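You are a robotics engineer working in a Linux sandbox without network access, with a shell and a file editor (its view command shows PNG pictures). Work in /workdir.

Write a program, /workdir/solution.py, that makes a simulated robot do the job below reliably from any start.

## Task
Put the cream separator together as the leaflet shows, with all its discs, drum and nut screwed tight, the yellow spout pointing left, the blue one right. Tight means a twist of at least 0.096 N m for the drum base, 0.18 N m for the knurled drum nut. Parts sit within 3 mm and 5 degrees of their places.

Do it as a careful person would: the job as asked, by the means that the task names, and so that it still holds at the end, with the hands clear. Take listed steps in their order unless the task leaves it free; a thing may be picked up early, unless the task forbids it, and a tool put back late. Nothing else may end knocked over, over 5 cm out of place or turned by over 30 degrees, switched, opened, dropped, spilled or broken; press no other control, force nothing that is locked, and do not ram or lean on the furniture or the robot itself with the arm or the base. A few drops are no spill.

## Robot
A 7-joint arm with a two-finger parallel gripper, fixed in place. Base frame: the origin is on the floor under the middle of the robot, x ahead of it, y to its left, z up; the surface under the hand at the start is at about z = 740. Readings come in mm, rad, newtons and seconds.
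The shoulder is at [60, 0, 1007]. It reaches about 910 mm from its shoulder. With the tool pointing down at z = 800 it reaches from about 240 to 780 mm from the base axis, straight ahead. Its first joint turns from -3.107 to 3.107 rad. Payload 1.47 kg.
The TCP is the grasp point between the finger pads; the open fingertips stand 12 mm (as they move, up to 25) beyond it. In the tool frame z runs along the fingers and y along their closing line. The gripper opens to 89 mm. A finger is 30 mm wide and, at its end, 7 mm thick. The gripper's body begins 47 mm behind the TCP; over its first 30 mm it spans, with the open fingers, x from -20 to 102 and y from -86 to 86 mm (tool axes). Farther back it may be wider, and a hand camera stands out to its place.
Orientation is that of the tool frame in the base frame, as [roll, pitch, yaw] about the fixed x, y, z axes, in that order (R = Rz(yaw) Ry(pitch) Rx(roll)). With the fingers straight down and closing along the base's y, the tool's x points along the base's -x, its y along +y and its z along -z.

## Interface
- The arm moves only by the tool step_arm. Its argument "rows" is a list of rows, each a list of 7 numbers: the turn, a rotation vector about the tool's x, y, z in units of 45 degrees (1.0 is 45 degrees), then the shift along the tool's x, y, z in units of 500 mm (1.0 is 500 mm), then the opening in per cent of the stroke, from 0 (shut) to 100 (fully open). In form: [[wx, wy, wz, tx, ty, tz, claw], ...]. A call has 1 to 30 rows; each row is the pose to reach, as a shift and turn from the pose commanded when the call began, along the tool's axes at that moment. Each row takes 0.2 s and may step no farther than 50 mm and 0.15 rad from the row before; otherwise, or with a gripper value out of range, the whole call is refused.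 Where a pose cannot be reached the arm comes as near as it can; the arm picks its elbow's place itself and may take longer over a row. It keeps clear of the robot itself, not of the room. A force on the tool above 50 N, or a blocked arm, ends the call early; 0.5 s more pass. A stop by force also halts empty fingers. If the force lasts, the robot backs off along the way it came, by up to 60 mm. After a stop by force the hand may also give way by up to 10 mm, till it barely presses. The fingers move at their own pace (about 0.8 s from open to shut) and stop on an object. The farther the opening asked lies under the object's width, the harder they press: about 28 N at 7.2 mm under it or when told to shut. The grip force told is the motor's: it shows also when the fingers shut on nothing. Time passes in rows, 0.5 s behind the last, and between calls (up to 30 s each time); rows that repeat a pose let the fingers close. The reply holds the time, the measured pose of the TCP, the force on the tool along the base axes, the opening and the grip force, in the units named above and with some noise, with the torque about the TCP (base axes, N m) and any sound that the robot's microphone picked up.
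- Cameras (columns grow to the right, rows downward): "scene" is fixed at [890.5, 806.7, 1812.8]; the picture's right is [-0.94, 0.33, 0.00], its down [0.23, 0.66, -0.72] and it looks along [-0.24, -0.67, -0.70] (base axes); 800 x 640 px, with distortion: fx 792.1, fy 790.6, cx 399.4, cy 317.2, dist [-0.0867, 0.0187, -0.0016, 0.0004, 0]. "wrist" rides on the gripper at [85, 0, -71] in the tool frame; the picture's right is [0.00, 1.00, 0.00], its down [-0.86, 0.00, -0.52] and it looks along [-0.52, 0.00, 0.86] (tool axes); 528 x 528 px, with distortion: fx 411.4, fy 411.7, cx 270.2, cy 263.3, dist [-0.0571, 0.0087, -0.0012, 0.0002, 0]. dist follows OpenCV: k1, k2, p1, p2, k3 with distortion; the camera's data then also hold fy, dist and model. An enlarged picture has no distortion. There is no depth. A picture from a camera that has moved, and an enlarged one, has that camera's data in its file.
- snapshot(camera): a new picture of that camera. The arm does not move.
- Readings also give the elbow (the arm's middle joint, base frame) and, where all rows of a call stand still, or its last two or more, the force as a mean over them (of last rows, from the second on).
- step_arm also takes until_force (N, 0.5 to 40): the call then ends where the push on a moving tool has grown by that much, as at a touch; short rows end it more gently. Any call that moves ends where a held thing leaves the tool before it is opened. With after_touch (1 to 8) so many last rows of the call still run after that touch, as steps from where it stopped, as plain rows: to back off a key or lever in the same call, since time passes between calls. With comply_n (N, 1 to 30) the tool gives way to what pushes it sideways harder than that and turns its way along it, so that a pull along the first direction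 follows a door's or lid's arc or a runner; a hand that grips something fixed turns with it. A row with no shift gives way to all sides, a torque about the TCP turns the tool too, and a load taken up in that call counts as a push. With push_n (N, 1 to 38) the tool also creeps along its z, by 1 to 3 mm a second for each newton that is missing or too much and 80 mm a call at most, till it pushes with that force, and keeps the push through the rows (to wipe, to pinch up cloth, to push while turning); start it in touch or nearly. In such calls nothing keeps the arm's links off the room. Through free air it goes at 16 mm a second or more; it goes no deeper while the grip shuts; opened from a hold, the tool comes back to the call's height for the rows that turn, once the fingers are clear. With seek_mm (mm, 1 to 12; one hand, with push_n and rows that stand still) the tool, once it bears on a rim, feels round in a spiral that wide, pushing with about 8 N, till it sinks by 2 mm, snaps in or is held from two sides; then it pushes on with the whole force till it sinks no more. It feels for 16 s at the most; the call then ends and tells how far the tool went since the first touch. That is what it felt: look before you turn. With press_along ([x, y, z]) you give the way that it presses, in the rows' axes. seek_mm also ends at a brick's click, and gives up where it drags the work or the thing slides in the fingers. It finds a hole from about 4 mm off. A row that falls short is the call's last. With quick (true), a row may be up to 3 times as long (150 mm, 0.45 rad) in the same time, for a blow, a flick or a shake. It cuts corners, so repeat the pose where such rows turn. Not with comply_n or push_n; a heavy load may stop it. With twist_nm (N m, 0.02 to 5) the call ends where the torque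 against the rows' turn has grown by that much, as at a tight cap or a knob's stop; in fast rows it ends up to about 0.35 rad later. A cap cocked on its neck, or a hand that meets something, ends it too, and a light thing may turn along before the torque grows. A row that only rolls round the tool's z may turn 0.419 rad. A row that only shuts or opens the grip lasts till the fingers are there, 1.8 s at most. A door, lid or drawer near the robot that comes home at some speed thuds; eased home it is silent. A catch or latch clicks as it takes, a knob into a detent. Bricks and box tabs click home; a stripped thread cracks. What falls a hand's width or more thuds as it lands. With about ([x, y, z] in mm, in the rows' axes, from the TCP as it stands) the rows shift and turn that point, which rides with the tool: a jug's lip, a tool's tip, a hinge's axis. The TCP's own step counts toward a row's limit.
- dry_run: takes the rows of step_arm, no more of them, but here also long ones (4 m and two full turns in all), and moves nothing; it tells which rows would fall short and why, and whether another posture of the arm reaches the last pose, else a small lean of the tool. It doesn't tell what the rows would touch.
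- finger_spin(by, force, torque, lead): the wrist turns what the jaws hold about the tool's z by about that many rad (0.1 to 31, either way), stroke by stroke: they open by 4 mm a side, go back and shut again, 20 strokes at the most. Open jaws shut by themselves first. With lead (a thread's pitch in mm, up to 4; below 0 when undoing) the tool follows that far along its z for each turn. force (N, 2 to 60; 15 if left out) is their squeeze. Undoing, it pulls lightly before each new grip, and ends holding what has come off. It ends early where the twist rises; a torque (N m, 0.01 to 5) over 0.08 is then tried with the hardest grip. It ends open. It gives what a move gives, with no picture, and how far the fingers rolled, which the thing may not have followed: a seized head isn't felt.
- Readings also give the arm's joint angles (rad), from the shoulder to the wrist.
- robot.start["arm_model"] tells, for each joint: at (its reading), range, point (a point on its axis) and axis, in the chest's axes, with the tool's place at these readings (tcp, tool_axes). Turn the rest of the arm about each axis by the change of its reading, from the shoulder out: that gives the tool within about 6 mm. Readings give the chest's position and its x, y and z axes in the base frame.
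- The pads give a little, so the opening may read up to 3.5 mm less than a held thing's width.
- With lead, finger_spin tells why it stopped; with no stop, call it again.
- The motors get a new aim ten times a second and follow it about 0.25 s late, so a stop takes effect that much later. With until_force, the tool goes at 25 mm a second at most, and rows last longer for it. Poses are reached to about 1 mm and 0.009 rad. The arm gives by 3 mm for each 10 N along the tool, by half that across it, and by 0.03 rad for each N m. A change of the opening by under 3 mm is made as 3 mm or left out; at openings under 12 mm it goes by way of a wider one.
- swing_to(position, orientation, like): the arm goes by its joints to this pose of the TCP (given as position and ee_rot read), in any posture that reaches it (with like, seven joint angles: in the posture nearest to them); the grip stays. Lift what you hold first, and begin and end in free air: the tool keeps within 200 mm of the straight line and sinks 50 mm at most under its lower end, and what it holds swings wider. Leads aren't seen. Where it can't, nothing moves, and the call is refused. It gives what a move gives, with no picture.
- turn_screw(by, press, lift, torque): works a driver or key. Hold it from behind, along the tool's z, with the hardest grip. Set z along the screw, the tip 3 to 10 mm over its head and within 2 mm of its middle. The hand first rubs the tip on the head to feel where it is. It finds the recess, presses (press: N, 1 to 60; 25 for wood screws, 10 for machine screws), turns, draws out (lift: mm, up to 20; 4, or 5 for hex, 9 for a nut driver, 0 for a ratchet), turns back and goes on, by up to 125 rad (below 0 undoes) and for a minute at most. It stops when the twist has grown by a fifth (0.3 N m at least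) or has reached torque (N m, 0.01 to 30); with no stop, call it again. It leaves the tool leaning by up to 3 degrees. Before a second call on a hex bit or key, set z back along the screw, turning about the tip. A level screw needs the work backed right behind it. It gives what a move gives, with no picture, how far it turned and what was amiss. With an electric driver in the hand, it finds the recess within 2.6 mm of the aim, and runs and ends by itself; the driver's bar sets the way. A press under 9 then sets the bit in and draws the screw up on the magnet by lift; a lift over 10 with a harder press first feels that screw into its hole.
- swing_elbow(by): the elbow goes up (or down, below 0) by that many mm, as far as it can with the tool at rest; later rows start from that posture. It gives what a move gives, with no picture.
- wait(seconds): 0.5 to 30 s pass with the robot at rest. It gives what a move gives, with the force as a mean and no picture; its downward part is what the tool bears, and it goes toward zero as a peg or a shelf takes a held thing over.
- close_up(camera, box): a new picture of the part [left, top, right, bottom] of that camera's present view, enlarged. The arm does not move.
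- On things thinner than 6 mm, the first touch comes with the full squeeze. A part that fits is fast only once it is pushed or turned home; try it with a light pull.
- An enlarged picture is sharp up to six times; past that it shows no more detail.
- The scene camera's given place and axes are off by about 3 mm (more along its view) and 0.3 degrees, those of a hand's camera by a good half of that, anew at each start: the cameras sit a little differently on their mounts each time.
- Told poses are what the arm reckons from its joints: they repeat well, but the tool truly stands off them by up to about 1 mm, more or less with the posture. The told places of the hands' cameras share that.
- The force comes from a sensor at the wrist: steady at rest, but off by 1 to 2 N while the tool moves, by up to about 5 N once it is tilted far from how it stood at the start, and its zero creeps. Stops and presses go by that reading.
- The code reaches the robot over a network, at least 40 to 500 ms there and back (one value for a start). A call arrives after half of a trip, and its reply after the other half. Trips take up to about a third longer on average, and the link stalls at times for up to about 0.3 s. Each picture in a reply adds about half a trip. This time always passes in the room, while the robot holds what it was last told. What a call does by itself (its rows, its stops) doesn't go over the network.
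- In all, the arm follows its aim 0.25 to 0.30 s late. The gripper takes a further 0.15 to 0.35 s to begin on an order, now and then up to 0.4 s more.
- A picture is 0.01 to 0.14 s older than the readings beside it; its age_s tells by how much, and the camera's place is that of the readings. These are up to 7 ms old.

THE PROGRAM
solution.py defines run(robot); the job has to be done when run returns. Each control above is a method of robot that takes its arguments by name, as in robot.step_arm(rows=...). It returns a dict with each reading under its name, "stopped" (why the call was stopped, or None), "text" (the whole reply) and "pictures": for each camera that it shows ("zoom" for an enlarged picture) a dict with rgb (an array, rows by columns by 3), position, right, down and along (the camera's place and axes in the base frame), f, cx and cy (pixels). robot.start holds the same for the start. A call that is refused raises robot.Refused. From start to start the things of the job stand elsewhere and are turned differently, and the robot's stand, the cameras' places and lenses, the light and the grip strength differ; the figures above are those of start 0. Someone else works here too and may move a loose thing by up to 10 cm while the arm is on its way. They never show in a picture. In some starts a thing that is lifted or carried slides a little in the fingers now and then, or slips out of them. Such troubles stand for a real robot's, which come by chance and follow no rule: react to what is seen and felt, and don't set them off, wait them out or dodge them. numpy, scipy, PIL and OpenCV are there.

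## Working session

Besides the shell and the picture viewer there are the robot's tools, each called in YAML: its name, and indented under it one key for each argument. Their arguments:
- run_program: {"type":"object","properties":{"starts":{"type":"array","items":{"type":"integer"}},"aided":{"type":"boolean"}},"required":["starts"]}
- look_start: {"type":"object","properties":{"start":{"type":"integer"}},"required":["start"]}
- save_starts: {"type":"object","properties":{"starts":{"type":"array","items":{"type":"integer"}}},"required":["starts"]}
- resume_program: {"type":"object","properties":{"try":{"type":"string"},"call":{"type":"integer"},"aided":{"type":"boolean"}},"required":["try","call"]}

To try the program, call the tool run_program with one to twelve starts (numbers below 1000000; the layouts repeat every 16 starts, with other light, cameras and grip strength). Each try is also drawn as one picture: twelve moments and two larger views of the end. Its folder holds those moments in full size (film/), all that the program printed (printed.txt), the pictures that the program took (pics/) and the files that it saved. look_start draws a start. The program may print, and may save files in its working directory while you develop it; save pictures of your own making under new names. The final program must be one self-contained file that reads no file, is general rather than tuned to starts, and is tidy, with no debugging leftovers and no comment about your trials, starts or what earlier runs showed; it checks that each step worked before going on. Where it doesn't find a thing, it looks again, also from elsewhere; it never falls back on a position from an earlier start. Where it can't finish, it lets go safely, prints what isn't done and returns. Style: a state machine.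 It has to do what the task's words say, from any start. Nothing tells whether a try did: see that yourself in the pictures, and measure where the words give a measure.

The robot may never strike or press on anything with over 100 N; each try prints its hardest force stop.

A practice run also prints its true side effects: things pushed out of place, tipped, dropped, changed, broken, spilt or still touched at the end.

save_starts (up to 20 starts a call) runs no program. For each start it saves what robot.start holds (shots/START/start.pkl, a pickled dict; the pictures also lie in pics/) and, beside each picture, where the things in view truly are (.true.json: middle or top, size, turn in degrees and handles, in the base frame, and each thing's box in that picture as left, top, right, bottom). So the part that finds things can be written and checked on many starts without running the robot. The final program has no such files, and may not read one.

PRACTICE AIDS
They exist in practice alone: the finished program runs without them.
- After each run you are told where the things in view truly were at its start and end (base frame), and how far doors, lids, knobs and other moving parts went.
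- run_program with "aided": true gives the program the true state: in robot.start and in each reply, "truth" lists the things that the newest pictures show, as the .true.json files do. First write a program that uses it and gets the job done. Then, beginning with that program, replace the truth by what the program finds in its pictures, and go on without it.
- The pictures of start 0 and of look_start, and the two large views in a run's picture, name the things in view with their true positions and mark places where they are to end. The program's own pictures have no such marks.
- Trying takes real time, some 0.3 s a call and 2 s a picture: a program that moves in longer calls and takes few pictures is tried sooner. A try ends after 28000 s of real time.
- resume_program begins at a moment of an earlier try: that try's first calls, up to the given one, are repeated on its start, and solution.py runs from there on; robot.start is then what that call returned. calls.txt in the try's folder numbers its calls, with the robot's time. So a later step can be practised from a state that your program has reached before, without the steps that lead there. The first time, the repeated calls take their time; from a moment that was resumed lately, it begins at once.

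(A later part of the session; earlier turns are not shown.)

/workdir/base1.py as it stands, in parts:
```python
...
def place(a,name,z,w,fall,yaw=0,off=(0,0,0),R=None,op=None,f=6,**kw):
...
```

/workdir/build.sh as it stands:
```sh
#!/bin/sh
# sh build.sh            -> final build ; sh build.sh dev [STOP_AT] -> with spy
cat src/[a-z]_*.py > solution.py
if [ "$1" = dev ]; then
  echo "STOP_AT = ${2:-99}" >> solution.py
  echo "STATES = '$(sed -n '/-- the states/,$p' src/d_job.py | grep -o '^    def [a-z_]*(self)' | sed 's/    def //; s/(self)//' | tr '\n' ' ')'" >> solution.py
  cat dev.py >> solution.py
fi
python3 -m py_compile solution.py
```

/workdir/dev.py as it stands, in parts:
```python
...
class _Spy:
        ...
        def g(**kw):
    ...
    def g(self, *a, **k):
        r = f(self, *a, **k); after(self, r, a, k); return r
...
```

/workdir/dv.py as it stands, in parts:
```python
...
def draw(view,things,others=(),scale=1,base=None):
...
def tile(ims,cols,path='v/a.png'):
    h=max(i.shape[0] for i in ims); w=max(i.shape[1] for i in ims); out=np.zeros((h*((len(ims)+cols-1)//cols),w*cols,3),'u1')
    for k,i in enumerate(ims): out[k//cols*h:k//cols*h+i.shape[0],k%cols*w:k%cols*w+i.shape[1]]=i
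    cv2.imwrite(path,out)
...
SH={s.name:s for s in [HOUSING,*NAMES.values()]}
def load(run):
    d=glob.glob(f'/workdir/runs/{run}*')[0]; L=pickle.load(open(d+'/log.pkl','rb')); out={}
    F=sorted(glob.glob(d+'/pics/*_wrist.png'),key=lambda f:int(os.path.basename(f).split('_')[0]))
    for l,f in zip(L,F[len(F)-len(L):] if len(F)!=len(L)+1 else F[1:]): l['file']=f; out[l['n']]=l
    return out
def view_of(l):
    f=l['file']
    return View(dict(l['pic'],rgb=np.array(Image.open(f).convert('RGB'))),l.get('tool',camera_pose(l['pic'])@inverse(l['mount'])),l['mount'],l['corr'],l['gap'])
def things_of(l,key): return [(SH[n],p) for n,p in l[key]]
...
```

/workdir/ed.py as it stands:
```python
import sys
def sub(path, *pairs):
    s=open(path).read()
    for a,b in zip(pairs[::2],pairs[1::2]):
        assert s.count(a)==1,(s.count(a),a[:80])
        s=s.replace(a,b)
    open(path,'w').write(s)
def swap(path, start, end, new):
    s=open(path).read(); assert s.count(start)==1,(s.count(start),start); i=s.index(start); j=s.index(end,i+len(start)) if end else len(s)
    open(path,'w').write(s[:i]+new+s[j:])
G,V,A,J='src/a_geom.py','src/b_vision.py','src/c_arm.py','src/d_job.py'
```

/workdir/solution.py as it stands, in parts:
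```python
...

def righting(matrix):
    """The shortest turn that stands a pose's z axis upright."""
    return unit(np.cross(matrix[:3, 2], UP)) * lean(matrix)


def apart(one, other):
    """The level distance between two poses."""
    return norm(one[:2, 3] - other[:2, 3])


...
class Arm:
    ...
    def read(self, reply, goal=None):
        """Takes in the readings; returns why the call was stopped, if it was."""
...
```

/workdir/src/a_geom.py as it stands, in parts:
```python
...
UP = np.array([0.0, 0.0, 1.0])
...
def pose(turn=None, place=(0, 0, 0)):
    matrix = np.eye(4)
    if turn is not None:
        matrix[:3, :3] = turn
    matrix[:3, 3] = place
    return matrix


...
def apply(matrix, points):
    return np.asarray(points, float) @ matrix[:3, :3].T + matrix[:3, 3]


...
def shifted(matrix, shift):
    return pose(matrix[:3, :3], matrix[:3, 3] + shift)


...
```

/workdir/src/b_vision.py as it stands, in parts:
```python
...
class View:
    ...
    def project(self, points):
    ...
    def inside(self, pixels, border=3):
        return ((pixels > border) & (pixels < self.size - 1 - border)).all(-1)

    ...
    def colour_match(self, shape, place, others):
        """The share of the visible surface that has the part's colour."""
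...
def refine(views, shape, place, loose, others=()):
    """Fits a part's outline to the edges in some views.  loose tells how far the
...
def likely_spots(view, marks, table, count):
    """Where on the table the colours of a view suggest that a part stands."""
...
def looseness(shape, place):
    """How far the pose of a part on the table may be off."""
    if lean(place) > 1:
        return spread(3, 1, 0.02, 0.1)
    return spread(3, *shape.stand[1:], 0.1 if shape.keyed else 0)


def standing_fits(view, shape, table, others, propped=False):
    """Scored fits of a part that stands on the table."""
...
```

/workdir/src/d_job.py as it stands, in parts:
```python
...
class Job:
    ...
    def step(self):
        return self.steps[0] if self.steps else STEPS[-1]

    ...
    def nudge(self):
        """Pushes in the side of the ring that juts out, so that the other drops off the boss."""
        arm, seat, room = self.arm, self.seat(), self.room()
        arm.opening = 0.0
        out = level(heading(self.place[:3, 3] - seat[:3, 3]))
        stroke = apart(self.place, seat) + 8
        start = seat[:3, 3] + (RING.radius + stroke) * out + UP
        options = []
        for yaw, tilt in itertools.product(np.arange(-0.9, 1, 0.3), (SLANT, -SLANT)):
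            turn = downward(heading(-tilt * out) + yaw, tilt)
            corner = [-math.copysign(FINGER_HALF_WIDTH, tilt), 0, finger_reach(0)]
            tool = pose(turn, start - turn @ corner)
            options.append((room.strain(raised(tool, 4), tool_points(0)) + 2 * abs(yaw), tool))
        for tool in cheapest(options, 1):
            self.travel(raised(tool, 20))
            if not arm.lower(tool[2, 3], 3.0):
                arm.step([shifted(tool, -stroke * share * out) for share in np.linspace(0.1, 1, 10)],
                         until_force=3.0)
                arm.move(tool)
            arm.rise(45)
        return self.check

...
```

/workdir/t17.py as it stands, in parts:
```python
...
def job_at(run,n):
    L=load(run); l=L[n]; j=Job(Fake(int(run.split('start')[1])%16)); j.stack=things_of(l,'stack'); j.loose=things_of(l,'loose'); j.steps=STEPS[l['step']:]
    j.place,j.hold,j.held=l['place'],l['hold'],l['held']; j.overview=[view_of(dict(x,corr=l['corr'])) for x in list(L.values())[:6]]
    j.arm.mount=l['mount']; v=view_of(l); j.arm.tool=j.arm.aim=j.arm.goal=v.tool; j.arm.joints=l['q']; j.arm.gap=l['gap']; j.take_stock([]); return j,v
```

```bash
cd /workdir && python3 - <<'EOF'
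from ed import *
swap(G,'def righting(matrix):','def apart(','')
EOF
sh build.sh && awk 'length>100{print FILENAME": "FNR": "length}' src/*.py; python3 -m pyflakes solution.py 2>&1 | head; python3 - <<'EOF'
import ast,re,collections
s=open('/workdir/solution.py').read(); t=ast.parse(s)
names=set()
for n in ast.walk(t):
    if isinstance(n,(ast.FunctionDef,ast.ClassDef)): names.add(n.name)
    if isinstance(n,ast.Name) and isinstance(n.ctx,ast.Store): names.add(n.id)
    if isinstance(n,ast.Attribute) and isinstance(n.ctx,ast.Store): names.add(n.attr)
    if isinstance(n,ast.arg): names.add(n.arg)
for n in sorted(names):
    if len(re.findall(r'\b'+n+r'\b',s))<2: print('once',n)
EOF
cat t15.py; for n in 0 1 2 3 6 9; do (K=1 python3 t15.py $n > v/t15_$n.txt 2>&1 &) ; done; sleep 100; tail -n 25 v/t15_0.txt; grep -c . v/t15_*.txt; grep -i "no room\|error\|fail" v/t15_*.txt
```

```text
src/d_job.py: 725: 101
python3.13: No module named pyflakes
exec(open('dv.py').read())
class Fake:
    class Refused(Exception): pass
    def __init__(s,n): s.start=pickle.load(open(f'shots/{n}/start.pkl','rb'))
    def dry_run(s,rows): return {}
for n in [int(a) for a in sys.argv[1:]]:
    L=pickle.load(open(f'runs/017_start{n}/log.pkl','rb')); M=mount_of(L[0])
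    j=Job(Fake(n)); j.overview=[View(l['pic'],camera_pose(l['pic'])@inverse(M),M,pose(),l['gap']) for l in L]
    place=detect(j.overview,{HOUSING:1},740,[])[0][1]; way=azimuth(place[:3,3]); yaw=way+wrap(4*(heading(place[:3,0])-way))/4
    j.stack=[(HOUSING,pose(rot(yaw*UP),place[:3,3]))]; t0=time.time(); j.take_stock(j.overview); print(n,'stock',len(j.loose),'%.0f s'%(time.time()-t0),'back',(inverse(j.housing)@j.backdrop)[0,3])
    T={t['name']+str(round(t['centre'][0]/20)):t for l in L for t in l['truth']}.values(); print([(t['name'][:5],round(min(norm(true_xy(t)-p[:2,3]) for s,p in j.loose if s is NAMES[t['name']]),1),*[round(math.degrees(wrap(heading(p[:3,0])-math.radians(t['yaw'])))) for s,p in j.loose if s is NAMES[t['name']] and s.pipe]) for t in T if 'spout' in t['name']])
    j.arm.tool=j.arm.aim=j.lookout(400,way); j.arm.joints=np.ones(7); o=[]
    while len(j.steps)>19-int(os.environ.get("K",19)):
        j.choose(); j.arm.opening=j.step.grip.opening; t0=time.time()
        try:
            h=j.plan(); b=bearing(j.place@h); room=j.room()
            g=j.destination(room,raised(j.place@h,30),h,j.seats if j.seatable(h) else j.stands); c=bearing(g@h)
            o.append('%s r%.0f s%.1f t%.1f c%.1f>s%.1f t%.1f%s(%.0fs)'%(j.step.shape.name.split()[-1],b[0],b[3],b[5],j.grasp_cost(room,h,j.carried()),c[3],c[5],'' if j.seatable(h) else ' r%.0f lean%.2f'%(c[0],lean(g)),time.time()-t0))
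        except Setback as e: o.append('%s FAIL r%.0f'%(j.step.shape.name,bearing(j.place)[0]))
        cp=j.check_poses(); o[-1]+=' chk%d %.1f'%(len(cp),bearing(cp[0])[5]); j.stack.append((j.step.shape,j.seat())); j.steps.pop(0)
    print('; '.join(o))
0 stock 19 64 s back 322.6532563889505
[('milk ', 0.6, 0), ('cream', 1.1, 0)]
base r304 s-0.7 t0.8 c12.7>s-0.2 t-0.9 r354 lean0.25(2s) chk3 -0.3
v/t15_0.txt:3
v/t15_1.txt:3
v/t15_2.txt:3
v/t15_3.txt:3
v/t15_6.txt:3
v/t15_9.txt:3
```

```bash
cd /workdir && sed -n 725p src/d_job.py && python3 - <<'EOF'
from ed import *
sub(J,'''                arm.step([shifted(tool, -stroke * share * out) for share in np.linspace(0.1, 1, 10)],
                         until_force=3.0)
''','''                arm.step([shifted(tool, -way * out) for way in np.linspace(1, stroke, 10)],
                         until_force=3.0)
''')
EOF
cat v/t15_*.txt; sh build.sh dev; nproc
```

```text
                arm.step([shifted(tool, -stroke * share * out) for share in np.linspace(0.1, 1, 10)],
0 stock 19 64 s back 322.6532563889505
[('milk ', 0.6, 0), ('cream', 1.1, 0)]
base r304 s-0.7 t0.8 c12.7>s-0.2 t-0.9 r354 lean0.25(2s) chk3 -0.3
1 stock 19 38 s back 245.74589963636788
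[('milk ', 0.2, 0), ('cream', 0.8, -1)]
base r353 s0.1 t-0.0 c0.2>s-0.1 t0.0(1s) chk3 -0.3
2 stock 19 70 s back 341.23236406226465
[('milk ', 3.1, 0), ('cream', 2.8, 0)]
base r361 s1.2 t0.6 c11.2>s0.1 t-1.0 r426 lean0.25(1s) chk3 -0.3
3 stock 19 68 s back 303.538329667718
[('milk ', 1.3, -1), ('cream', 1.5, -1)]
base r358 s-0.1 t-0.0 c10.2>s1.0 t-0.0 r348 lean0.50(3s) chk3 -0.3
6 stock 19 71 s back 393.0967122218194
[('milk ', 1.4, -1), ('cream', 1.4, 0)]
base r417 s-1.1 t0.8 c11.4>s0.7 t-0.8 r494 lean0.25(1s) chk3 -0.3
9 stock 19 62 s back 387.88703731705175
[('milk ', 1.8, -1), ('cream', 2.6, -1)]
base r375 s-0.6 t-0.6 c10.8>s-1.3 t1.3 r629 lean0.00(2s) chk3 -0.3
2
```

run_program:
  starts: [24,16,17,20,21,28,29,30,31]
  aided: true

```text
start 24: the program ran to its end; ended at 1600 s after 854 calls; force stops 0; side effects: none; picture: runs/025_start24/film.png
truly, at the start (base frame, mm): rubber ring middle [376.0, -73.0, 752.0], turned -92.0 degrees; disc cone middle [369.0, 250.0, 773.0], turned 3.0 degrees; separator disc middle [370.0, 356.0, 752.0], turned -90.0 degrees; separator disc middle [346.0, 486.0, 752.0], turned -128.0 degrees; separator disc middle [344.0, 634.0, 752.0], turned -126.0 degrees; separator disc middle [452.0, 323.0, 752.0], turned -82.0 degrees; separator disc middle [451.0, 419.0, 752.0], turned -95.0 degrees; separator disc middle [478.0, 577.0, 752.0], turned 27.0 degrees; separator disc middle [581.0, 337.0, 752.0], turned -71.0 degrees; brass disc middle [648.0, 467.0, 758.0], turned 56.0 degrees; drum cover middle [357.0, 38.0, 778.0], turned -27.0 degrees; milk spout middle [524.0, -173.0, 764.0], turned -89.0 degrees; cream spout middle [709.0, -137.0, 760.0], turned -104.0 degrees; float chamber middle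 [423.0, -422.0, 767.0], turned 167.0 degrees; float middle [400.0, -242.0, 754.0], turned -177.0 degrees; separator bowl middle [742.0, 299.0, 791.0], turned -92.0 degrees
truly, at the end (base frame, mm): milk spout middle [549.0, 49.0, 869.0], turned -91.0 degrees; cream spout middle [549.0, 129.0, 907.0], turned 90.0 degrees; float chamber middle [549.0, 89.0, 948.0], turned -133.0 degrees; separator bowl middle [549.0, 90.0, 1019.0], turned -116.0 degrees; milk tap middle [549.0, 91.0, 1036.0], turned -45.0 degrees
drum base: it has shifted
steel disc: it is no longer where it was seen
The separator is put together.

start 16: the program ran to its end; ended at 1412 s after 723 calls; force stops 0; side effects: none; picture: runs/025_start16/film.png
truly, at the start (base frame, mm): rubber ring middle [193.0, -267.0, 752.0], turned -135.0 degrees; disc cone middle [331.0, -177.0, 773.0], turned -128.0 degrees; separator disc middle [456.0, 42.0, 752.0], turned -145.0 degrees; separator disc middle [536.0, 87.0, 752.0], turned -138.0 degrees; separator disc middle [670.0, 223.0, 752.0], turned -102.0 degrees; separator disc middle [485.0, -184.0, 752.0], turned -97.0 degrees; separator disc middle [687.0, 18.0, 752.0], turned -36.0 degrees; separator disc middle [814.0, 75.0, 752.0], turned -81.0 degrees; separator disc middle [557.0, -59.0, 752.0], turned 8.0 degrees; brass disc middle [829.0, -69.0, 758.0], turned -132.0 degrees; drum cover middle [546.0, -385.0, 778.0], turned 102.0 degrees; milk spout middle [246.0, -440.0, 764.0], turned -139.0 degrees; cream spout middle [407.0, -558.0, 760.0], turned -148.0 degrees; float chamber middle [-7.0, -539.0, 767.0], turned -7.0 degrees; float middle [51.0, -396.0, 754.0], turned -148.0 degrees; separator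 bowl middle [785.0, -238.0, 791.0], turned 44.0 degrees
truly, at the end (base frame, mm): milk spout middle [388.0, -318.0, 869.0], turned -135.0 degrees; cream spout middle [443.0, -262.0, 907.0], turned 46.0 degrees; float chamber middle [415.0, -290.0, 948.0], turned 54.0 degrees; separator bowl middle [416.0, -289.0, 1019.0], turned 18.0 degrees; milk tap middle [416.0, -288.0, 1036.0], turned -90.0 degrees
rubber ring: there is no clear way
The separator is put together.

start 17: the program ran to its end; ended at 1453 s after 751 calls; force stops 0; side effects: none; picture: runs/025_start17/film.png
truly, at the start (base frame, mm): rubber ring middle [434.0, -336.0, 742.0], turned -125.0 degrees; disc cone middle [411.0, -51.0, 773.0], turned -145.0 degrees; separator disc middle [404.0, 158.0, 752.0], turned 126.0 degrees; separator disc middle [394.0, 264.0, 752.0], turned 68.0 degrees; separator disc middle [425.0, 408.0, 752.0], turned -179.0 degrees; separator disc middle [537.0, 161.0, 752.0], turned -92.0 degrees; separator disc middle [533.0, 268.0, 752.0], turned -76.0 degrees; separator disc middle [553.0, 412.0, 752.0], turned 146.0 degrees; separator disc middle [521.0, 33.0, 752.0], turned -115.0 degrees; brass disc middle [632.0, 220.0, 758.0], turned -173.0 degrees; drum cover middle [452.0, -154.0, 778.0], turned -92.0 degrees; milk spout middle [596.0, -335.0, 764.0], turned -100.0 degrees; cream spout middle [775.0, -336.0, 760.0], turned -96.0 degrees; float chamber middle [393.0, -581.0, 767.0], turned 108.0 degrees; float middle [539.0, -625.0, 754.0], turned 88.0 degrees; separator bowl middle [728.0, 60.0, 791.0], turned 1.0 degrees
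truly, at the end (base frame, mm): milk spout middle [598.0, -151.0, 869.0], turned -90.0 degrees; cream spout middle [599.0, -71.0, 907.0], turned 90.0 degrees; float chamber middle [598.0, -112.0, 948.0], turned 153.0 degrees; separator bowl middle [597.0, -112.0, 1019.0], turned -12.0 degrees; milk tap middle [598.0, -112.0, 1036.0], turned -60.0 degrees
drum base: stopped in row 6: the held thing left the tool; the commanded pose is now the measured one
drum base: it is not in the fingers
steel disc: it does not sit in its place
steel disc: it does not sit in its place
steel disc: it is no longer where it was seen
The separator is put together.

start 20: the program ran to its end; ended at 2138 s after 1031 calls; force stops 0; side effects: none; picture: runs/025_start20/film.png
truly, at the start (base frame, mm): rubber ring middle [398.0, -85.0, 748.0], turned -107.0 degrees; disc cone middle [460.0, 228.0, 773.0], turned -121.0 degrees; separator disc middle [341.0, 343.0, 752.0], turned -87.0 degrees; separator disc middle [375.0, 485.0, 752.0], turned 67.0 degrees; separator disc middle [339.0, 630.0, 752.0], turned 55.0 degrees; separator disc middle [468.0, 349.0, 752.0], turned -99.0 degrees; separator disc middle [506.0, 444.0, 752.0], turned 41.0 degrees; separator disc middle [560.0, 593.0, 752.0], turned 117.0 degrees; separator disc middle [596.0, 320.0, 752.0], turned -102.0 degrees; brass disc middle [617.0, 495.0, 758.0], turned 80.0 degrees; drum cover middle [368.0, 72.0, 778.0], turned -42.0 degrees; milk spout middle [547.0, -159.0, 764.0], turned -90.0 degrees; cream spout middle [717.0, -184.0, 760.0], turned 102.0 degrees; float chamber middle [421.0, -389.0, 767.0], turned 145.0 degrees; float middle [332.0, -230.0, 754.0], turned -88.0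 degrees; separator bowl middle [713.0, 146.0, 791.0], turned -97.0 degrees
truly, at the end (base frame, mm): milk spout middle [548.0, 50.0, 869.0], turned -90.0 degrees; cream spout middle [548.0, 130.0, 907.0], turned 90.0 degrees; float chamber middle [548.0, 91.0, 948.0], turned -154.0 degrees; separator bowl middle [548.0, 91.0, 1019.0], turned -99.0 degrees; milk tap middle [598.0, -355.0, 805.0], turned -90.0 degrees
steel disc: it does not sit in its place
steel disc: it does not sit in its place
milk tap: the hand finds no room to take it
milk tap: the hand finds no room to take it
milk tap: the hand finds no room to take it
milk tap: there is no clear way
milk tap: the hand finds no room to take it
milk tap: the hand finds no room to take it
milk tap: the hand finds no room to take it
milk tap: the hand finds no room to take it
milk tap: there is no clear way
Not done: milk tap

start 21: the program ran to its end; ended at 1260 s after 698 calls; force stops 0; side effects: none; picture: runs/025_start21/film.png
truly, at the start (base frame, mm): rubber ring middle [298.0, -161.0, 748.0], turned -104.0 degrees; disc cone middle [339.0, -1.0, 773.0], turned 112.0 degrees; separator disc middle [286.0, 237.0, 752.0], turned -96.0 degrees; separator disc middle [286.0, 365.0, 752.0], turned 80.0 degrees; separator disc middle [353.0, 508.0, 752.0], turned 173.0 degrees; separator disc middle [429.0, 278.0, 752.0], turned -115.0 degrees; separator disc middle [385.0, 379.0, 752.0], turned -131.0 degrees; separator disc middle [519.0, 472.0, 752.0], turned -125.0 degrees; separator disc middle [542.0, 251.0, 752.0], turned 124.0 degrees; brass disc middle [533.0, 361.0, 758.0], turned -104.0 degrees; drum cover middle [501.0, 143.0, 778.0], turned -92.0 degrees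; milk spout middle [483.0, -239.0, 764.0], turned -79.0 degrees; cream spout middle [650.0, -235.0, 760.0], turned -89.0 degrees; float chamber middle [420.0, -453.0, 767.0], turned -179.0 degrees; float middle [298.0, -374.0, 754.0], turned 174.0 degrees; separator bowl middle [746.0, 253.0, 791.0], turned 65.0 degrees
truly, at the end (base frame, mm): milk spout middle [498.0, -51.0, 869.0], turned -90.0 degrees; cream spout middle [499.0, 30.0, 907.0], turned 89.0 degrees; float chamber middle [498.0, -12.0, 948.0], turned -134.0 degrees; separator bowl middle [498.0, -12.0, 1019.0], turned 35.0 degrees; milk tap middle [499.0, -12.0, 1036.0], turned -45.0 degrees
steel disc: it does not sit in its place
The separator is put together.

start 28: the program ran to its end; ended at 1272 s after 747 calls; force stops 0; side effects: none; picture: runs/025_start28/film.png
truly, at the start (base frame, mm): rubber ring middle [315.0, -162.0, 752.0], turned -90.0 degrees; disc cone middle [426.0, 135.0, 773.0], turned -51.0 degrees; separator disc middle [294.0, 253.0, 752.0], turned 137.0 degrees; separator disc middle [294.0, 404.0, 752.0], turned 145.0 degrees; separator disc middle [366.0, 575.0, 752.0], turned 106.0 degrees; separator disc middle [394.0, 250.0, 752.0], turned 13.0 degrees; separator disc middle [397.0, 380.0, 752.0], turned 1.0 degrees; separator disc middle [486.0, 506.0, 752.0], turned 7.0 degrees; separator disc middle [492.0, 227.0, 752.0], turned -95.0 degrees; brass disc middle [512.0, 339.0, 758.0], turned 0.0 degrees; drum cover middle [369.0, -46.0, 778.0], turned 24.0 degrees; milk spout middle [498.0, -297.0, 764.0], turned -91.0 degrees; cream spout middle [669.0, -281.0, 760.0], turned -91.0 degrees; float chamber middle [385.0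, -512.0, 767.0], turned -69.0 degrees; float middle [335.0, -318.0, 754.0], turned -91.0 degrees; separator bowl middle [705.0, 311.0, 791.0], turned -58.0 degrees
truly, at the end (base frame, mm): milk spout middle [499.0, -50.0, 869.0], turned -90.0 degrees; cream spout middle [499.0, 30.0, 907.0], turned 90.0 degrees; float chamber middle [499.0, -10.0, 948.0], turned -9.0 degrees; separator bowl middle [499.0, -10.0, 1019.0], turned -86.0 degrees; milk tap middle [499.0, -11.0, 1036.0], turned -45.0 degrees
steel disc: it does not sit in its place
yellow spout: it is no longer where it was seen
The separator is put together.

start 29: the program ran to its end; ended at 1236 s after 711 calls; force stops 0; side effects: none; picture: runs/025_start29/film.png
truly, at the start (base frame, mm): rubber ring middle [292.0, -167.0, 747.0], turned -95.0 degrees; disc cone middle [528.0, 115.0, 773.0], turned -76.0 degrees; separator disc middle [312.0, 161.0, 752.0], turned -30.0 degrees; separator disc middle [319.0, 349.0, 752.0], turned -173.0 degrees; separator disc middle [300.0, 487.0, 752.0], turned 43.0 degrees; separator disc middle [415.0, 237.0, 752.0], turned -61.0 degrees; separator disc middle [490.0, 366.0, 752.0], turned -1.0 degrees; separator disc middle [474.0, 454.0, 752.0], turned -105.0 degrees; separator disc middle [606.0, 281.0, 752.0], turned -9.0 degrees; brass disc middle [582.0, 431.0, 758.0], turned -128.0 degrees; drum cover middle [291.0, -63.0, 778.0], turned -90.0 degrees; milk spout middle [504.0, -255.0, 764.0], turned 75.0 degrees; cream spout middle [685.0, -188.0, 760.0], turned -90.0 degrees; float chamber middle [431.0, -477.0, 767.0], turned 99.0 degrees; float middle [280.0, -473.0, 754.0], turned -70.0 degrees; separator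 bowl middle [791.0, 266.0, 791.0], turned -163.0 degrees
truly, at the end (base frame, mm): milk spout middle [499.0, -51.0, 869.0], turned -90.0 degrees; cream spout middle [499.0, 30.0, 907.0], turned 90.0 degrees; float chamber middle [499.0, -10.0, 948.0], turned 144.0 degrees; separator bowl middle [498.0, -10.0, 1019.0], turned -148.0 degrees; milk tap middle [499.0, -10.0, 1036.0], turned -45.0 degrees
The separator is put together.

start 30: the program ran to its end; ended at 497 s after 235 calls; force stops 0; side effects: none; picture: runs/025_start30/film.png
truly, at the start (base frame, mm): rubber ring middle [358.0, -213.0, 751.0], turned -87.0 degrees; disc cone middle [375.0, -315.0, 773.0], turned -43.0 degrees; separator disc middle [349.0, 122.0, 752.0], turned -62.0 degrees; separator disc middle [346.0, 265.0, 752.0], turned 71.0 degrees; separator disc middle [332.0, 401.0, 752.0], turned 79.0 degrees; separator disc middle [563.0, 87.0, 752.0], turned -123.0 degrees; separator disc middle [452.0, 307.0, 752.0], turned -80.0 degrees; separator disc middle [518.0, 450.0, 752.0], turned -116.0 degrees; separator disc middle [459.0, 143.0, 752.0], turned -175.0 degrees; brass disc middle [554.0, 320.0, 758.0], turned -66.0 degrees; drum cover middle [414.0, -114.0, 778.0], turned -89.0 degrees; milk spout middle [537.0, -345.0, 764.0], turned -90.0 degrees; cream spout middle [717.0, -249.0, 760.0], turned 100.0 degrees; float chamber middle [346.0, -536.0, 767.0], turned -135.0 degrees; float middle [495.0, -526.0, 754.0], turned 128.0 degrees; separator bowl middle [845.0, 190.0, 791.0], turned -108.0 degrees
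truly, at the end (base frame, mm): rubber ring middle [549.0, -61.0, 843.0], turned -60.0 degrees; disc cone middle [375.0, -315.0, 773.0], turned -43.0 degrees; separator disc middle [349.0, 122.0, 752.0], turned -62.0 degrees; separator disc middle [346.0, 265.0, 752.0], turned 71.0 degrees; separator disc middle [332.0, 401.0, 752.0], turned 79.0 degrees; separator disc middle [563.0, 87.0, 752.0], turned -123.0 degrees; separator disc middle [452.0, 307.0, 752.0], turned -80.0 degrees; separator disc middle [518.0, 450.0, 752.0], turned -116.0 degrees; separator disc middle [459.0, 143.0, 752.0], turned -175.0 degrees; brass disc middle [554.0, 320.0, 758.0], turned -66.0 degrees; drum cover middle [414.0, -114.0, 778.0], turned -89.0 degrees; milk spout middle [537.0, -345.0, 764.0], turned -90.0 degrees; cream spout middle [717.0, -249.0, 760.0], turned 100.0 degrees; float chamber middle [346.0, -536.0, 767.0], turned -135.0 degrees; float middle [495.0, -526.0, 754.0], turned 128.0 degrees; separator bowl middle [845.0, 190.0, 791.0], turned -108.0 degrees
rubber ring: the fingers met something on the way down
rubber ring: the fingers met something on the way down
rubber ring: it does not sit in its place
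rubber ring: there is no clear way
rubber ring: it does not sit in its place
rubber ring: there is no clear way
rubber ring: it does not sit in its place
rubber ring: there is no clear way
rubber ring: it does not sit in its place
Not done: rubber ring, disc cone, steel disc, steel disc, steel disc, steel disc, steel disc, steel disc, steel disc, brass disc, drum cover, drum nut, blue spout, yellow spout, float chamber, float, bowl, milk tap

start 31: the program ran to its end; ended at 1346 s after 715 calls; force stops 0; side effects: none; picture: runs/025_start31/film.png
truly, at the start (base frame, mm): rubber ring middle [344.0, -172.0, 751.0], turned -88.0 degrees; disc cone middle [519.0, 112.0, 773.0], turned -89.0 degrees; separator disc middle [305.0, 208.0, 752.0], turned -154.0 degrees; separator disc middle [275.0, 325.0, 752.0], turned 134.0 degrees; separator disc middle [327.0, 447.0, 752.0], turned -18.0 degrees; separator disc middle [446.0, 217.0, 752.0], turned -12.0 degrees; separator disc middle [371.0, 333.0, 752.0], turned -99.0 degrees; separator disc middle [533.0, 466.0, 752.0], turned -147.0 degrees; separator disc middle [542.0, 203.0, 752.0], turned 74.0 degrees; brass disc middle [588.0, 361.0, 758.0], turned -122.0 degrees; drum cover middle [334.0, -59.0, 778.0], turned 22.0 degrees; milk spout middle [488.0, -228.0, 764.0], turned -82.0 degrees; cream spout middle [679.0, -229.0, 760.0], turned -94.0 degrees; float chamber middle [434.0, -461.0, 767.0], turned 97.0 degrees; float middle [257.0, -301.0, 754.0], turned -140.0 degrees; separator bowl middle [797.0, 229.0, 791.0], turned 49.0 degrees
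truly, at the end (base frame, mm): milk spout middle [498.0, -51.0, 869.0], turned -91.0 degrees; cream spout middle [499.0, 30.0, 907.0], turned 90.0 degrees; float chamber middle [499.0, -10.0, 948.0], turned 142.0 degrees; separator bowl middle [498.0, -11.0, 1019.0], turned 3.0 degrees; milk tap middle [499.0, -11.0, 1036.0], turned -45.0 degrees
float: it is no longer where it was seen
The separator is put together.
```

```bash
cd /workdir && cat l.sh && grep -n "CHOOSE rubber" runs/025_start30/out.txt | head -1; sed -n '/CHOOSE rubber/,$p' runs/025_start30/out.txt | cut -c1-150 | head -120
```

```text
#!/bin/sh
# sh l.sh RUN FROM TO  (times in s)
awk -v a=${2:-0} -v b=${3:-99999} '$1>=a && $1<=b' runs/$1*/out.txt | grep -v "CHOOSE\|WEIGH_UP\|^ *[0-9]* TAKE" | sed 's/  */ /g; s/ q $//; s/\[ /[/g; s/the twist at.*for/TIGHT/' | awk '{k=$0; sub(/^ ?[0-9]+ /,"",k); if (k!=p) print; p=k}' | cut -c1-${4:-130}
63:  309 CHOOSE rubber ring #123 q [-0.1  0.6 -0.   1.   0.   1.9 -0. ]
  309 CHOOSE rubber ring #123 q [-0.1  0.6 -0.   1.   0.   1.9 -0. ]
  309 APPROACH rubber ring #123 q 
  309    plan r 331 swivel 1.71 tilt 0.61
  318    fit #128 ring s0.36 v1.00 d[-0.3  0.3  3.2] lean 15.3 rot 5.3 true [ 0.3  1.9 -2.7] tilt 13
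  318    fit #128 ring s0.85 v1.00 d[0.6 3.7 0.3] lean 12.7 rot 7.7 true [-0.2 -1.4  0.2] tilt 13
  318 TAKE rubber ring #128 q 
  322    fit #132 ring s0.88 v0.66 d[0.8 0.9 0.6] lean 11.5 rot 1.3 true [-1.  -2.3 -0.4] tilt 13
  322    fit #132 ring s0.89 v0.66 d[0.8 0.9 0.5] lean 11.7 rot 1.1 true [-1.  -2.2 -0.3] tilt 13
  327    lower TOUCH z 16.1 F [-0.1 -1.3 -0.5]
  327 !! Setback the fingers met something on the way down
  327 RECOVER rubber ring #134 q [-0.5  0.2 -0.5  2.6  1.   1.  -3. ]
  328    grip (14,) 13.9
  330 SEARCH rubber ring #136 q 
  339    stock 17 of 18
  339 CHOOSE rubber ring #140 q [-1.6 -1.4  0.5  2.7  1.   1.3 -0.8]
  339 APPROACH rubber ring #140 q 
  339    plan r 335 swivel 0.84 tilt 0.80
  348    fit #145 ring s0.76 v1.00 d[ 1.4  0.6 -2.2] lean 11.6 rot 14.5 true [-1.  -1.7 -0.1] tilt 13
  348    fit #145 ring s0.45 v1.00 d[ 0.2 -1.2 -0.9] lean 5.1 rot 7.1 true [ 0.2  0.5 -1.5] tilt 13
  348    fit #145 ring s0.68 v1.00 d[ 1.3  0.9 -1.2] lean 10.0 rot 12.5 true [-0.8 -1.9 -1.2] tilt 13
  348 TAKE rubber ring #145 q 
  353    fit #149 ring s0.89 v0.66 d[ 1.7 -0.4  0.2] lean 11.0 rot 2.4 true [-2.5 -1.5 -1.4] tilt 13
  353    fit #149 ring s0.89 v0.64 d[ 1.9 -0.5 -0.5] lean 12.9 rot 4.2 true [-2.7 -1.5 -0.7] tilt 13
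  358    OUT OF REACH [-1.614, -0.045, 0.737, 2.899, 1.95, 0.78, -3.068]
  358    lower free z 23.4 F [ 0.8 -1.2 -1. ]
  358 !! Setback the fingers met something on the way down
  358 RECOVER rubber ring #152 q [-1.6 -0.   0.7  2.9  1.9  0.8 -3.1]
  360    grip (14,) 14.3
  362 SEARCH rubber ring #154 q 
  362    dry row 5, 6, 7, 8, 9, 10, 11, 12, 13 (row 5: the arm would meet the robot's body; short by 24.0 mm and 0.087 rad;
  370    stock 17 of 18
  370 CHOOSE rubber ring #159 q [-1.6 -1.4  0.5  2.7  1.   1.3 -0.8]
  370 APPROACH rubber ring #159 q 
  370    plan r 403 swivel -1.98 tilt 0.76
  381    fit #164 ring s0.69 v1.00 d[-0.9  1.1 -1.1] lean 8.9 rot 13.4 true [ 1.  -2.  -1.5] tilt 13
  381    fit #164 ring s0.49 v1.00 d[-1.3  1.8 -0.2] lean 1.9 rot 6.5 true [ 1.3 -2.5 -2.4] tilt 13
  381    fit #164 ring s0.67 v1.00 d[-0.8  1.3 -0.2] lean 9.3 rot 13.8 true [ 1.  -2.2 -2.4] tilt 13
  381 TAKE rubber ring #164 q 
  387    fit #168 ring s0.60 v0.62 d[-0.1 -0.5 -0.5] lean 9.2 rot 4.1 true [ 1.2 -1.6 -1.8] tilt 13
  387    fit #168 ring s0.83 v0.62 d[ 0.  -1.  -1.8] lean 12.3 rot 4.0 true [ 1.1 -1.2 -0.5] tilt 13
  392    lower free z 9.8 F [0.2 0.5 0.3]
  393    fit #172 ring s0.83 v0.68 d[ 0.   0.2 -0.4] lean 12.7 rot 0.4 true [ 1.1 -1.4 -0.2] tilt 13
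  393    fit #172 ring s0.83 v0.68 d[ 0.   0.2 -0.4] lean 12.7 rot 0.4 true [ 1.1 -1.4 -0.2] tilt 13
  395    grip (0.0,) 4.8
  397 WEIGH_UP rubber ring #174 q 
  399    fit #176 ring s0.37 v0.51 d[ 1.   1.1 -0.5] lean 11.4 rot 1.2 true [ 1.7 -0.3  1.2] tilt 11
  399    fit #176 ring s0.85 v0.53 d[ 1.2  1.8 -0.3] lean 10.9 rot 1.9 true [ 1.6 -1.   1. ] tilt 11
  399 PUT_ON rubber ring #176 q 
  406    fit #180 ring s0.81 v0.52 d[ 0.1  0.1 -0.1] lean 0.3 rot 0.2 true [ 2.3 -0.2 -0.1] tilt 1
  406    fit #180 housing s0.31 v0.37 d[-1.1 -0.2 -0.3] lean 0.0 rot 0.0 
  406    stack shift [-0. -0. -0.]
  412    lower free z 119.5 F [ 0.   0.  -0.3]
  416    lower TOUCH z 106.3 F [0.3 0.  1. ]
  418    grip (14,) 13.6
  420 CHECK rubber ring #186 q 
  427    fit #190 housing s0.91 v0.92 d[ -0.2   1.8 -98.3] lean 0.0 rot 0.0 
  427    stack shift [-0.2  1.8 -0.3]
  427    fit #190 ring s0.74 v0.73 d[0.6 0.7 0.2] lean 0.1 rot 0.1 true [ 0.3 -0.5  3. ] tilt 5
  427    fit #190 ring s0.78 v0.87 d[1.  0.7 2.4] lean 6.4 rot 6.4 true [-0.3 -0.5  0.8] tilt 5
  433    fit #194 housing s0.92 v0.92 d[ -1.1   1.3 -98. ] lean 0.0 rot 0.0 
  433    stack shift [-1.1  1.3  0. ]
  433    fit #194 ring s0.80 v0.85 d[-0.1  0.2  0.9] lean 0.1 rot 0.1 true [ 1.  -0.1  2.3] tilt 5
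  433    fit #194 ring s0.84 v0.88 d[0.4 0.3 4.3] lean 9.2 rot 9.2 true [ 0.3  0.  -1.1] tilt 5
  433 NUDGE rubber ring #194 q 
  433    dry row 17, 18 (row 17: joint 1 at its end (1 is at the shoulder); short by 16.0 mm and 0.052 rad; another posture
  433    dry row 18, 19, 20 (row 18: joint 1 at its end (1 is at the shoulder); short by 17.0 mm and 0.052 rad; another pos
  433    dry row 19, 20 (row 19: joint 1 at its end (1 is at the shoulder); short by 16.0 mm and 0.087 rad; another posture
  433 !! Setback there is no clear way
  433 RECOVER rubber ring #197 q [-1.8 -1.2  1.3  1.9  0.8  1.4  0.9]
  438    grip (14,) 13.6
  440 CHECK rubber ring #199 q 
  446    fit #203 housing s0.91 v0.92 d[  0.2   1.8 -98.6] lean 0.0 rot 0.0 
  446    stack shift [ 0.2  1.8 -0.6]
  446    fit #203 ring s0.70 v0.69 d[ 1.1  0.6 -0. ] lean 0.1 rot 0.1 true [-0.1 -0.5  3.2] tilt 5
  446    fit #203 ring s0.86 v0.92 d[1.6 0.8 3.3] lean 8.7 rot 8.7 true [-0.9 -0.5 -0.1] tilt 5
  453    fit #207 housing s0.92 v0.92 d[ -1.1   1.4 -98.1] lean 0.0 rot 0.0 
  453    stack shift [-1.1  1.4 -0.1]
  453    fit #207 ring s0.79 v0.85 d[-0.1  0.3  0.7] lean 0.1 rot 0.1 true [ 1.1 -0.2  2.5] tilt 5
  453    fit #207 ring s0.89 v0.89 d[0.4 0.5 4.4] lean 9.3 rot 9.3 true [ 0.3 -0.2 -1.2] tilt 5
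  453 NUDGE rubber ring #207 q 
  453    dry row 17, 18 (row 17: joint 1 at its end (1 is at the shoulder); short by 9.0 mm and 0.052 rad; another posture 
  453    dry row 18, 19, 20 (row 18: joint 1 at its end (1 is at the shoulder); short by 10.0 mm and 0.052 rad; another pos
  453    dry row 19, 20 (row 19: joint 1 at its end (1 is at the shoulder); short by 5.0 mm and 0.087 rad; another posture 
  453 !! Setback there is no clear way
  453 RECOVER rubber ring #210 q [-1.8 -1.2  1.3  1.9  0.8  1.4  0.9]
  457    grip (14,) 13.3
  459 CHECK rubber ring #212 q 
  466    fit #216 housing s0.91 v0.92 d[  0.    1.9 -98.3] lean 0.0 rot 0.0 
  466    stack shift [ 0.   1.9 -0.3]
  466    fit #216 ring s0.70 v0.71 d[0.9 0.8 0.3] lean 0.1 rot 0.1 true [ 0.  -0.7  2.8] tilt 5
  466    fit #216 ring s0.84 v0.94 d[1.3 0.9 3.1] lean 7.6 rot 7.6 true [-0.6 -0.8  0.1] tilt 5
  472    fit #220 housing s0.92 v0.92 d[ -1.    1.2 -97.9] lean 0.0 rot 0.0 
  472    stack shift [-1.   1.2  0.1]
  472    fit #220 ring s0.80 v0.87 d[-0.1  0.1  0.8] lean 0.1 rot 0.1 true [1.  0.  2.4] tilt 5
  472    fit #220 ring s0.75 v0.88 d[ 0.1 -0.   3.1] lean 7.7 rot 7.7 true [0.7 0.4 0. ] tilt 5
  472 NUDGE rubber ring #220 q 
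  472    dry row 17, 18 (row 17: joint 1 at its end (1 is at the shoulder); short by 8.0 mm and 0.052 rad; another posture 
  472    dry row 18, 19, 20 (row 18: joint 1 at its end (1 is at the shoulder); short by 9.0 mm and 0.052 rad; another post
  472    dry row 19, 20 (row 19: joint 1 at its end (1 is at the shoulder); short by 5.0 mm and 0.087 rad; another posture 
  472 !! Setback there is no clear way
  472 RECOVER rubber ring #223 q [-1.7 -1.1  1.4  1.9  0.8  1.4  1. ]
  476    grip (14,) 13.6
  478 CHECK rubber ring #225 q 
  485    fit #229 housing s0.91 v0.92 d[  0.    1.9 -98.4] lean 0.0 rot 0.0 
  485    stack shift [ 0.   1.9 -0.4]
  485    fit #229 ring s0.71 v0.72 d[0.9 0.7 0.2] lean 0.1 rot 0.1 true [ 0.  -0.6  3. ] tilt 5
  485    fit #229 ring s0.81 v0.90 d[1.3 0.8 2.9] lean 7.7 rot 7.7 true [-0.7 -0.6  0.3] tilt 5
  492    fit #233 housing s0.92 v0.92 d[ -1.    1.5 -98. ] lean 0.0 rot 0.0 
  492    stack shift [-1.   1.5  0. ]
  492    fit #233 ring s0.79 v0.85 d[-0.1  0.3  0.8] lean 0.1 rot 0.1 true [ 1.  -0.2  2.4] tilt 5
  492    fit #233 ring s0.88 v0.90 d[0.4 0.5 4.1] lean 8.5 rot 8.5 true [ 0.2 -0.3 -0.9] tilt 5
  492 GIVE_UP rubber ring #233 q 
  494    grip (14,) 13.9
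  496 END
```

```bash
cd /workdir && sed -n '/CHOOSE milk tap/,$p' runs/025_start20/out.txt | cut -c1-170 | head -30; cat sv.py
```

```text
 1551 CHOOSE milk tap #729 q [ 0.1 -0.   0.6  1.3 -0.4  1.8 -1.7]
 1551 APPROACH milk tap #729 q 
 1551 !! Setback the hand finds no room to take it
 1551 RECOVER milk tap #729 q [ 0.1 -0.   0.6  1.3 -0.4  1.8 -1.7]
 1554    grip (42,) 41.9
 1556 SEARCH milk tap #731 q 
 1564    stock 0 of 1
 1602    stock 1 of 1
 1602 CHOOSE milk tap #759 q [-0.9 -0.6 -0.2  2.1 -0.3  1.1  0.2]
 1602 APPROACH milk tap #759 q 
 1602 !! Setback the hand finds no room to take it
 1602 RECOVER milk tap #759 q [-0.9 -0.6 -0.2  2.1 -0.3  1.1  0.2]
 1613    grip (42,) 41.6
 1615 SEARCH milk tap #761 q 
 1627    stock 0 of 1
 1664    stock 1 of 1
 1664 CHOOSE milk tap #790 q [-0.8 -0.7 -0.3  2.1 -0.3  1.1  0.2]
 1664 APPROACH milk tap #790 q 
 1664 !! Setback the hand finds no room to take it
 1664 RECOVER milk tap #790 q [-0.8 -0.7 -0.3  2.1 -0.3  1.1  0.2]
 1675    grip (42,) 41.9
 1678 SEARCH milk tap #792 q 
 1690    stock 0 of 1
 1728    stock 0 of 1
 1772    dry row 7, 8, 9 (row 7: the arm would meet the robot's body; short by 13.0 mm and 0.035 rad; another posture of th
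 1772    dry row 8, 9, 10, 11 (row 8: the arm would meet the robot's body; short by 13.0 mm and 0.035 rad; another posture 
 1772    dry row 8, 9, 10, 11, 12, 13, 14, 15, 16, 17, 18, 19 (row 8: the arm would meet the robot's body; short by 10.0 mm
 1772 !! Setback there is no clear way
 1772 RECOVER milk tap #848 q [-1.3 -1.4  0.1  2.1  1.4  2.6 -1.1]
 1776    grip (42,) 41.6
# python3 sv.py cols scale crop run:n,n,n run:n ...
exec(open('/workdir/dv.py').read())
cols,scale,crop=int(sys.argv[1]),float(sys.argv[2]),int(sys.argv[3]); ims=[]
for a in sys.argv[4:]:
    r,ns=a.split(':'); L=load(r)
    for n in ns.split(','):
        n=min(L,key=lambda k:abs(k-int(n))); l=L[n]; v=view_of(l); t=part_of(l,v)
        im=draw(v,[t] if t[1] is not None and not os.environ.get('RAW') else [],things_of(l,'stack') if not l['held'] else (),scale)
        if crop and t[1] is not None:
            c=np.clip(v.project(apply(t[1],t[0].top/2*UP)),crop/2,528-crop/2)*scale; h=int(crop*scale/2); x,y=c.astype(int); im=im[y-h:y+h,x-h:x+h].copy()
        cv2.putText(im,'%s %s %s'%(r,n,l['state']),(4,14),0,.5,(0,255,255),1); ims.append(im)
tile(ims,cols)
```

```bash
cd /workdir && rm -f v/a.png; RAW=1 python3 sv.py 3 1.7 280 025_start30:128,132,180,190,194,207; cp v/a.png v/b.png; python3 - <<'EOF'
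exec(open('/workdir/t17.py').read())
L=load('025_start20'); print([(n,l['state']) for n,l in L.items() if n>715][:14])
j,v=job_at('025_start20',729); print([(s.name,p[:3,3],p[:3,2]) for s,p in j.loose])
l=L[731] if 731 in L else L[min(k for k in L if k>729)]
v=view_of(l); cv2.imwrite('v/a.png',draw(v,j.loose+j.stack[-5:],(),1.5))
print([t for t in l['truth'] if 'tap' in t['name']])
EOF
```

```text
[(719, 'put_on'), (729, 'check'), (735, 'search'), (739, 'search'), (743, 'search'), (747, 'search'), (751, 'search'), (755, 'search'), (759, 'search'), (766, 'search'), (770, 'search'), (774, 'search'), (778, 'search'), (782, 'search')]
[('milk tap', array([445.74, 771.76, 747.83]), array([ 1.  , -0.  ,  0.02]))]
[]
```

View /workdir/v/b.png

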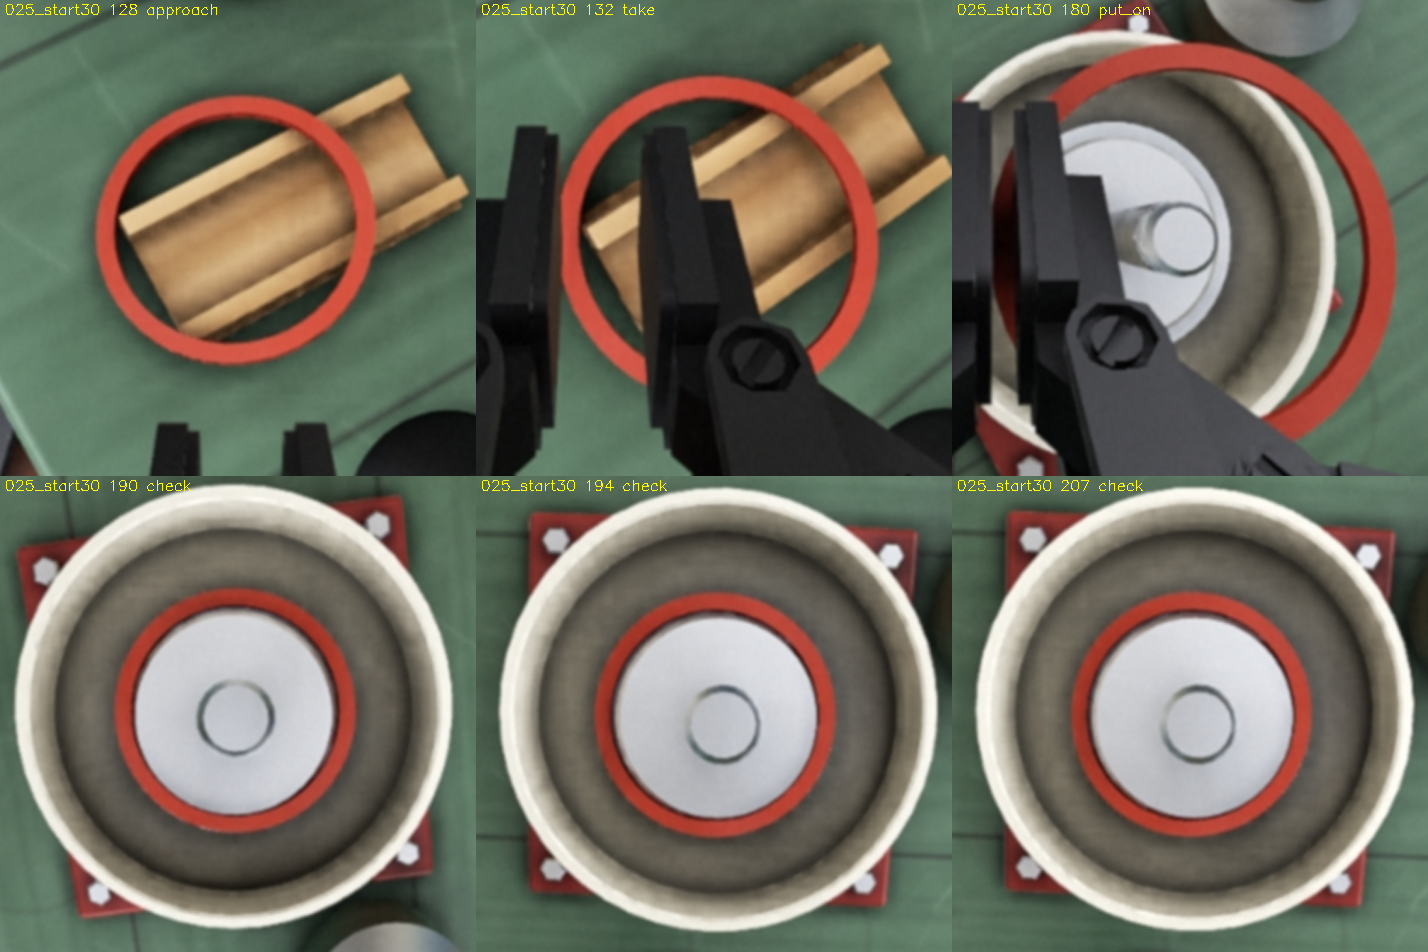

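View /workdir/v/a.png

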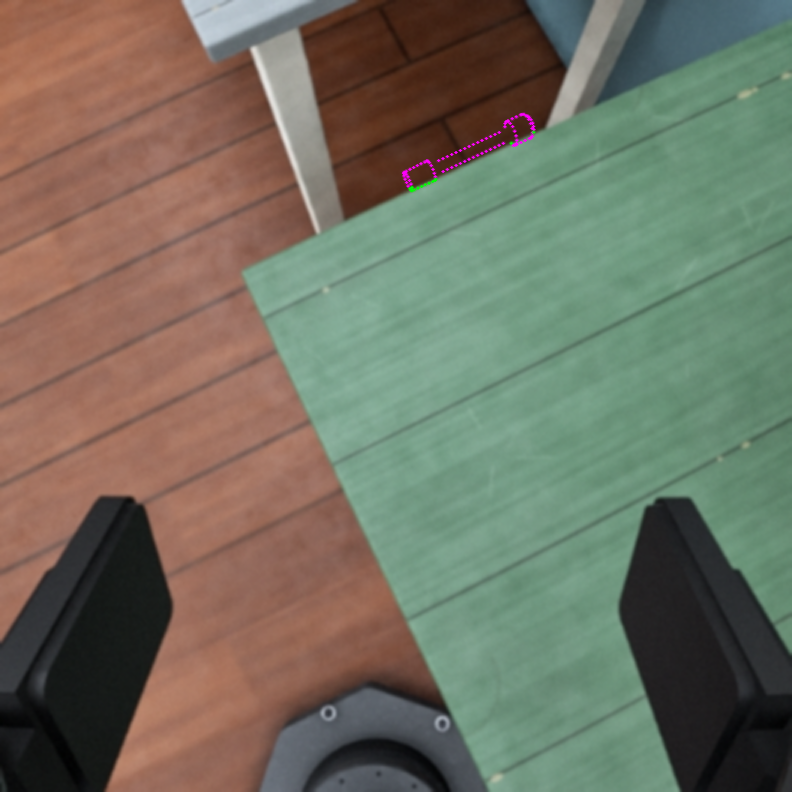

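```bash
cd /workdir && grep stock runs/025_start20/out.txt | head -4; cat > t28.py <<'EOF'
# python3 t28.py RUN part-name x y : detection details around a true spot
exec(open('/workdir/t17.py').read())
run=sys.argv[1]; L=load(run); shape=SH[sys.argv[2]]; xy=np.array(sys.argv[3:5],float); ims=[]
for n,l in L.items():
    if l['state'] not in('survey','search'): continue
    v=view_of(dict(l,corr=list(L.values())[-1]['corr'])); p=pose(None,[*xy,740+shape.stand[0]]); others=things_of(l,'stack')
    px=v.project(apply(p,shape.top/2*UP))
    if not v.inside(px,20): continue
    sp=[(round(m,2),(s[:2]-xy).round().tolist()) for m,s in likely_spots(v,shape.marks,740,6)]
    f=refine([v],shape,p,looseness(shape,p),others)
    print(n,sp[:4],'true fit s%.2f v%.2f c%.2f'%(f.support,f.shown,v.colour_match(shape,f.place,others)),[(round(s,2),(g.place[:2,3]-xy).round().tolist()) for s,g in standing_fits(v,shape,740,others)])
    im=draw(v,[f.thing] if not os.environ.get('RAW') else [],others,2.5); x,y=(np.clip(px,60,468)*2.5).astype(int); ims.append(im[y-150:y+150,x-150:x+150])
    if len(ims)>=10: break
tile(ims,5)
EOF
RAW=1 python3 t28.py 025_start20 "milk tap" 598 -355
```

```text
  103    stock 18 of 19
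  994    stock 6 of 7
 1045    stock 7 of 7
 1564    stock 0 of 1
17 [(0.87, [96.0, 146.0]), (0.4, [-8.0, 16.0])] true fit s0.77 v1.00 c0.61 []
21 [(0.44, [85.0, 120.0])] true fit s0.77 v1.00 c0.65 []
498 [(0.88, [96.0, 147.0]), (0.4, [-8.0, 15.0])] true fit s0.76 v1.00 c0.63 []
502 [(0.44, [86.0, 121.0]), (0.32, [-74.0, -269.0])] true fit s0.75 v1.00 c0.66 []
514 [(0.37, [-14.0, 4.0])] true fit s0.75 v1.00 c0.65 []
518 [(0.33, [-175.0, 180.0]), (0.33, [-15.0, 12.0]), (0.32, [81.0, 140.0])] true fit s0.72 v1.00 c0.64 []
751 [(0.39, [-8.0, 15.0])] true fit s0.77 v1.00 c0.65 []
755 [] true fit s0.76 v1.00 c0.69 []
782 [(0.39, [-8.0, 16.0])] true fit s0.76 v1.00 c0.65 []
786 [(0.34, [-75.0, -269.0]), (0.32, [-27.0, -263.0])] true fit s0.75 v1.00 c0.71 []
```

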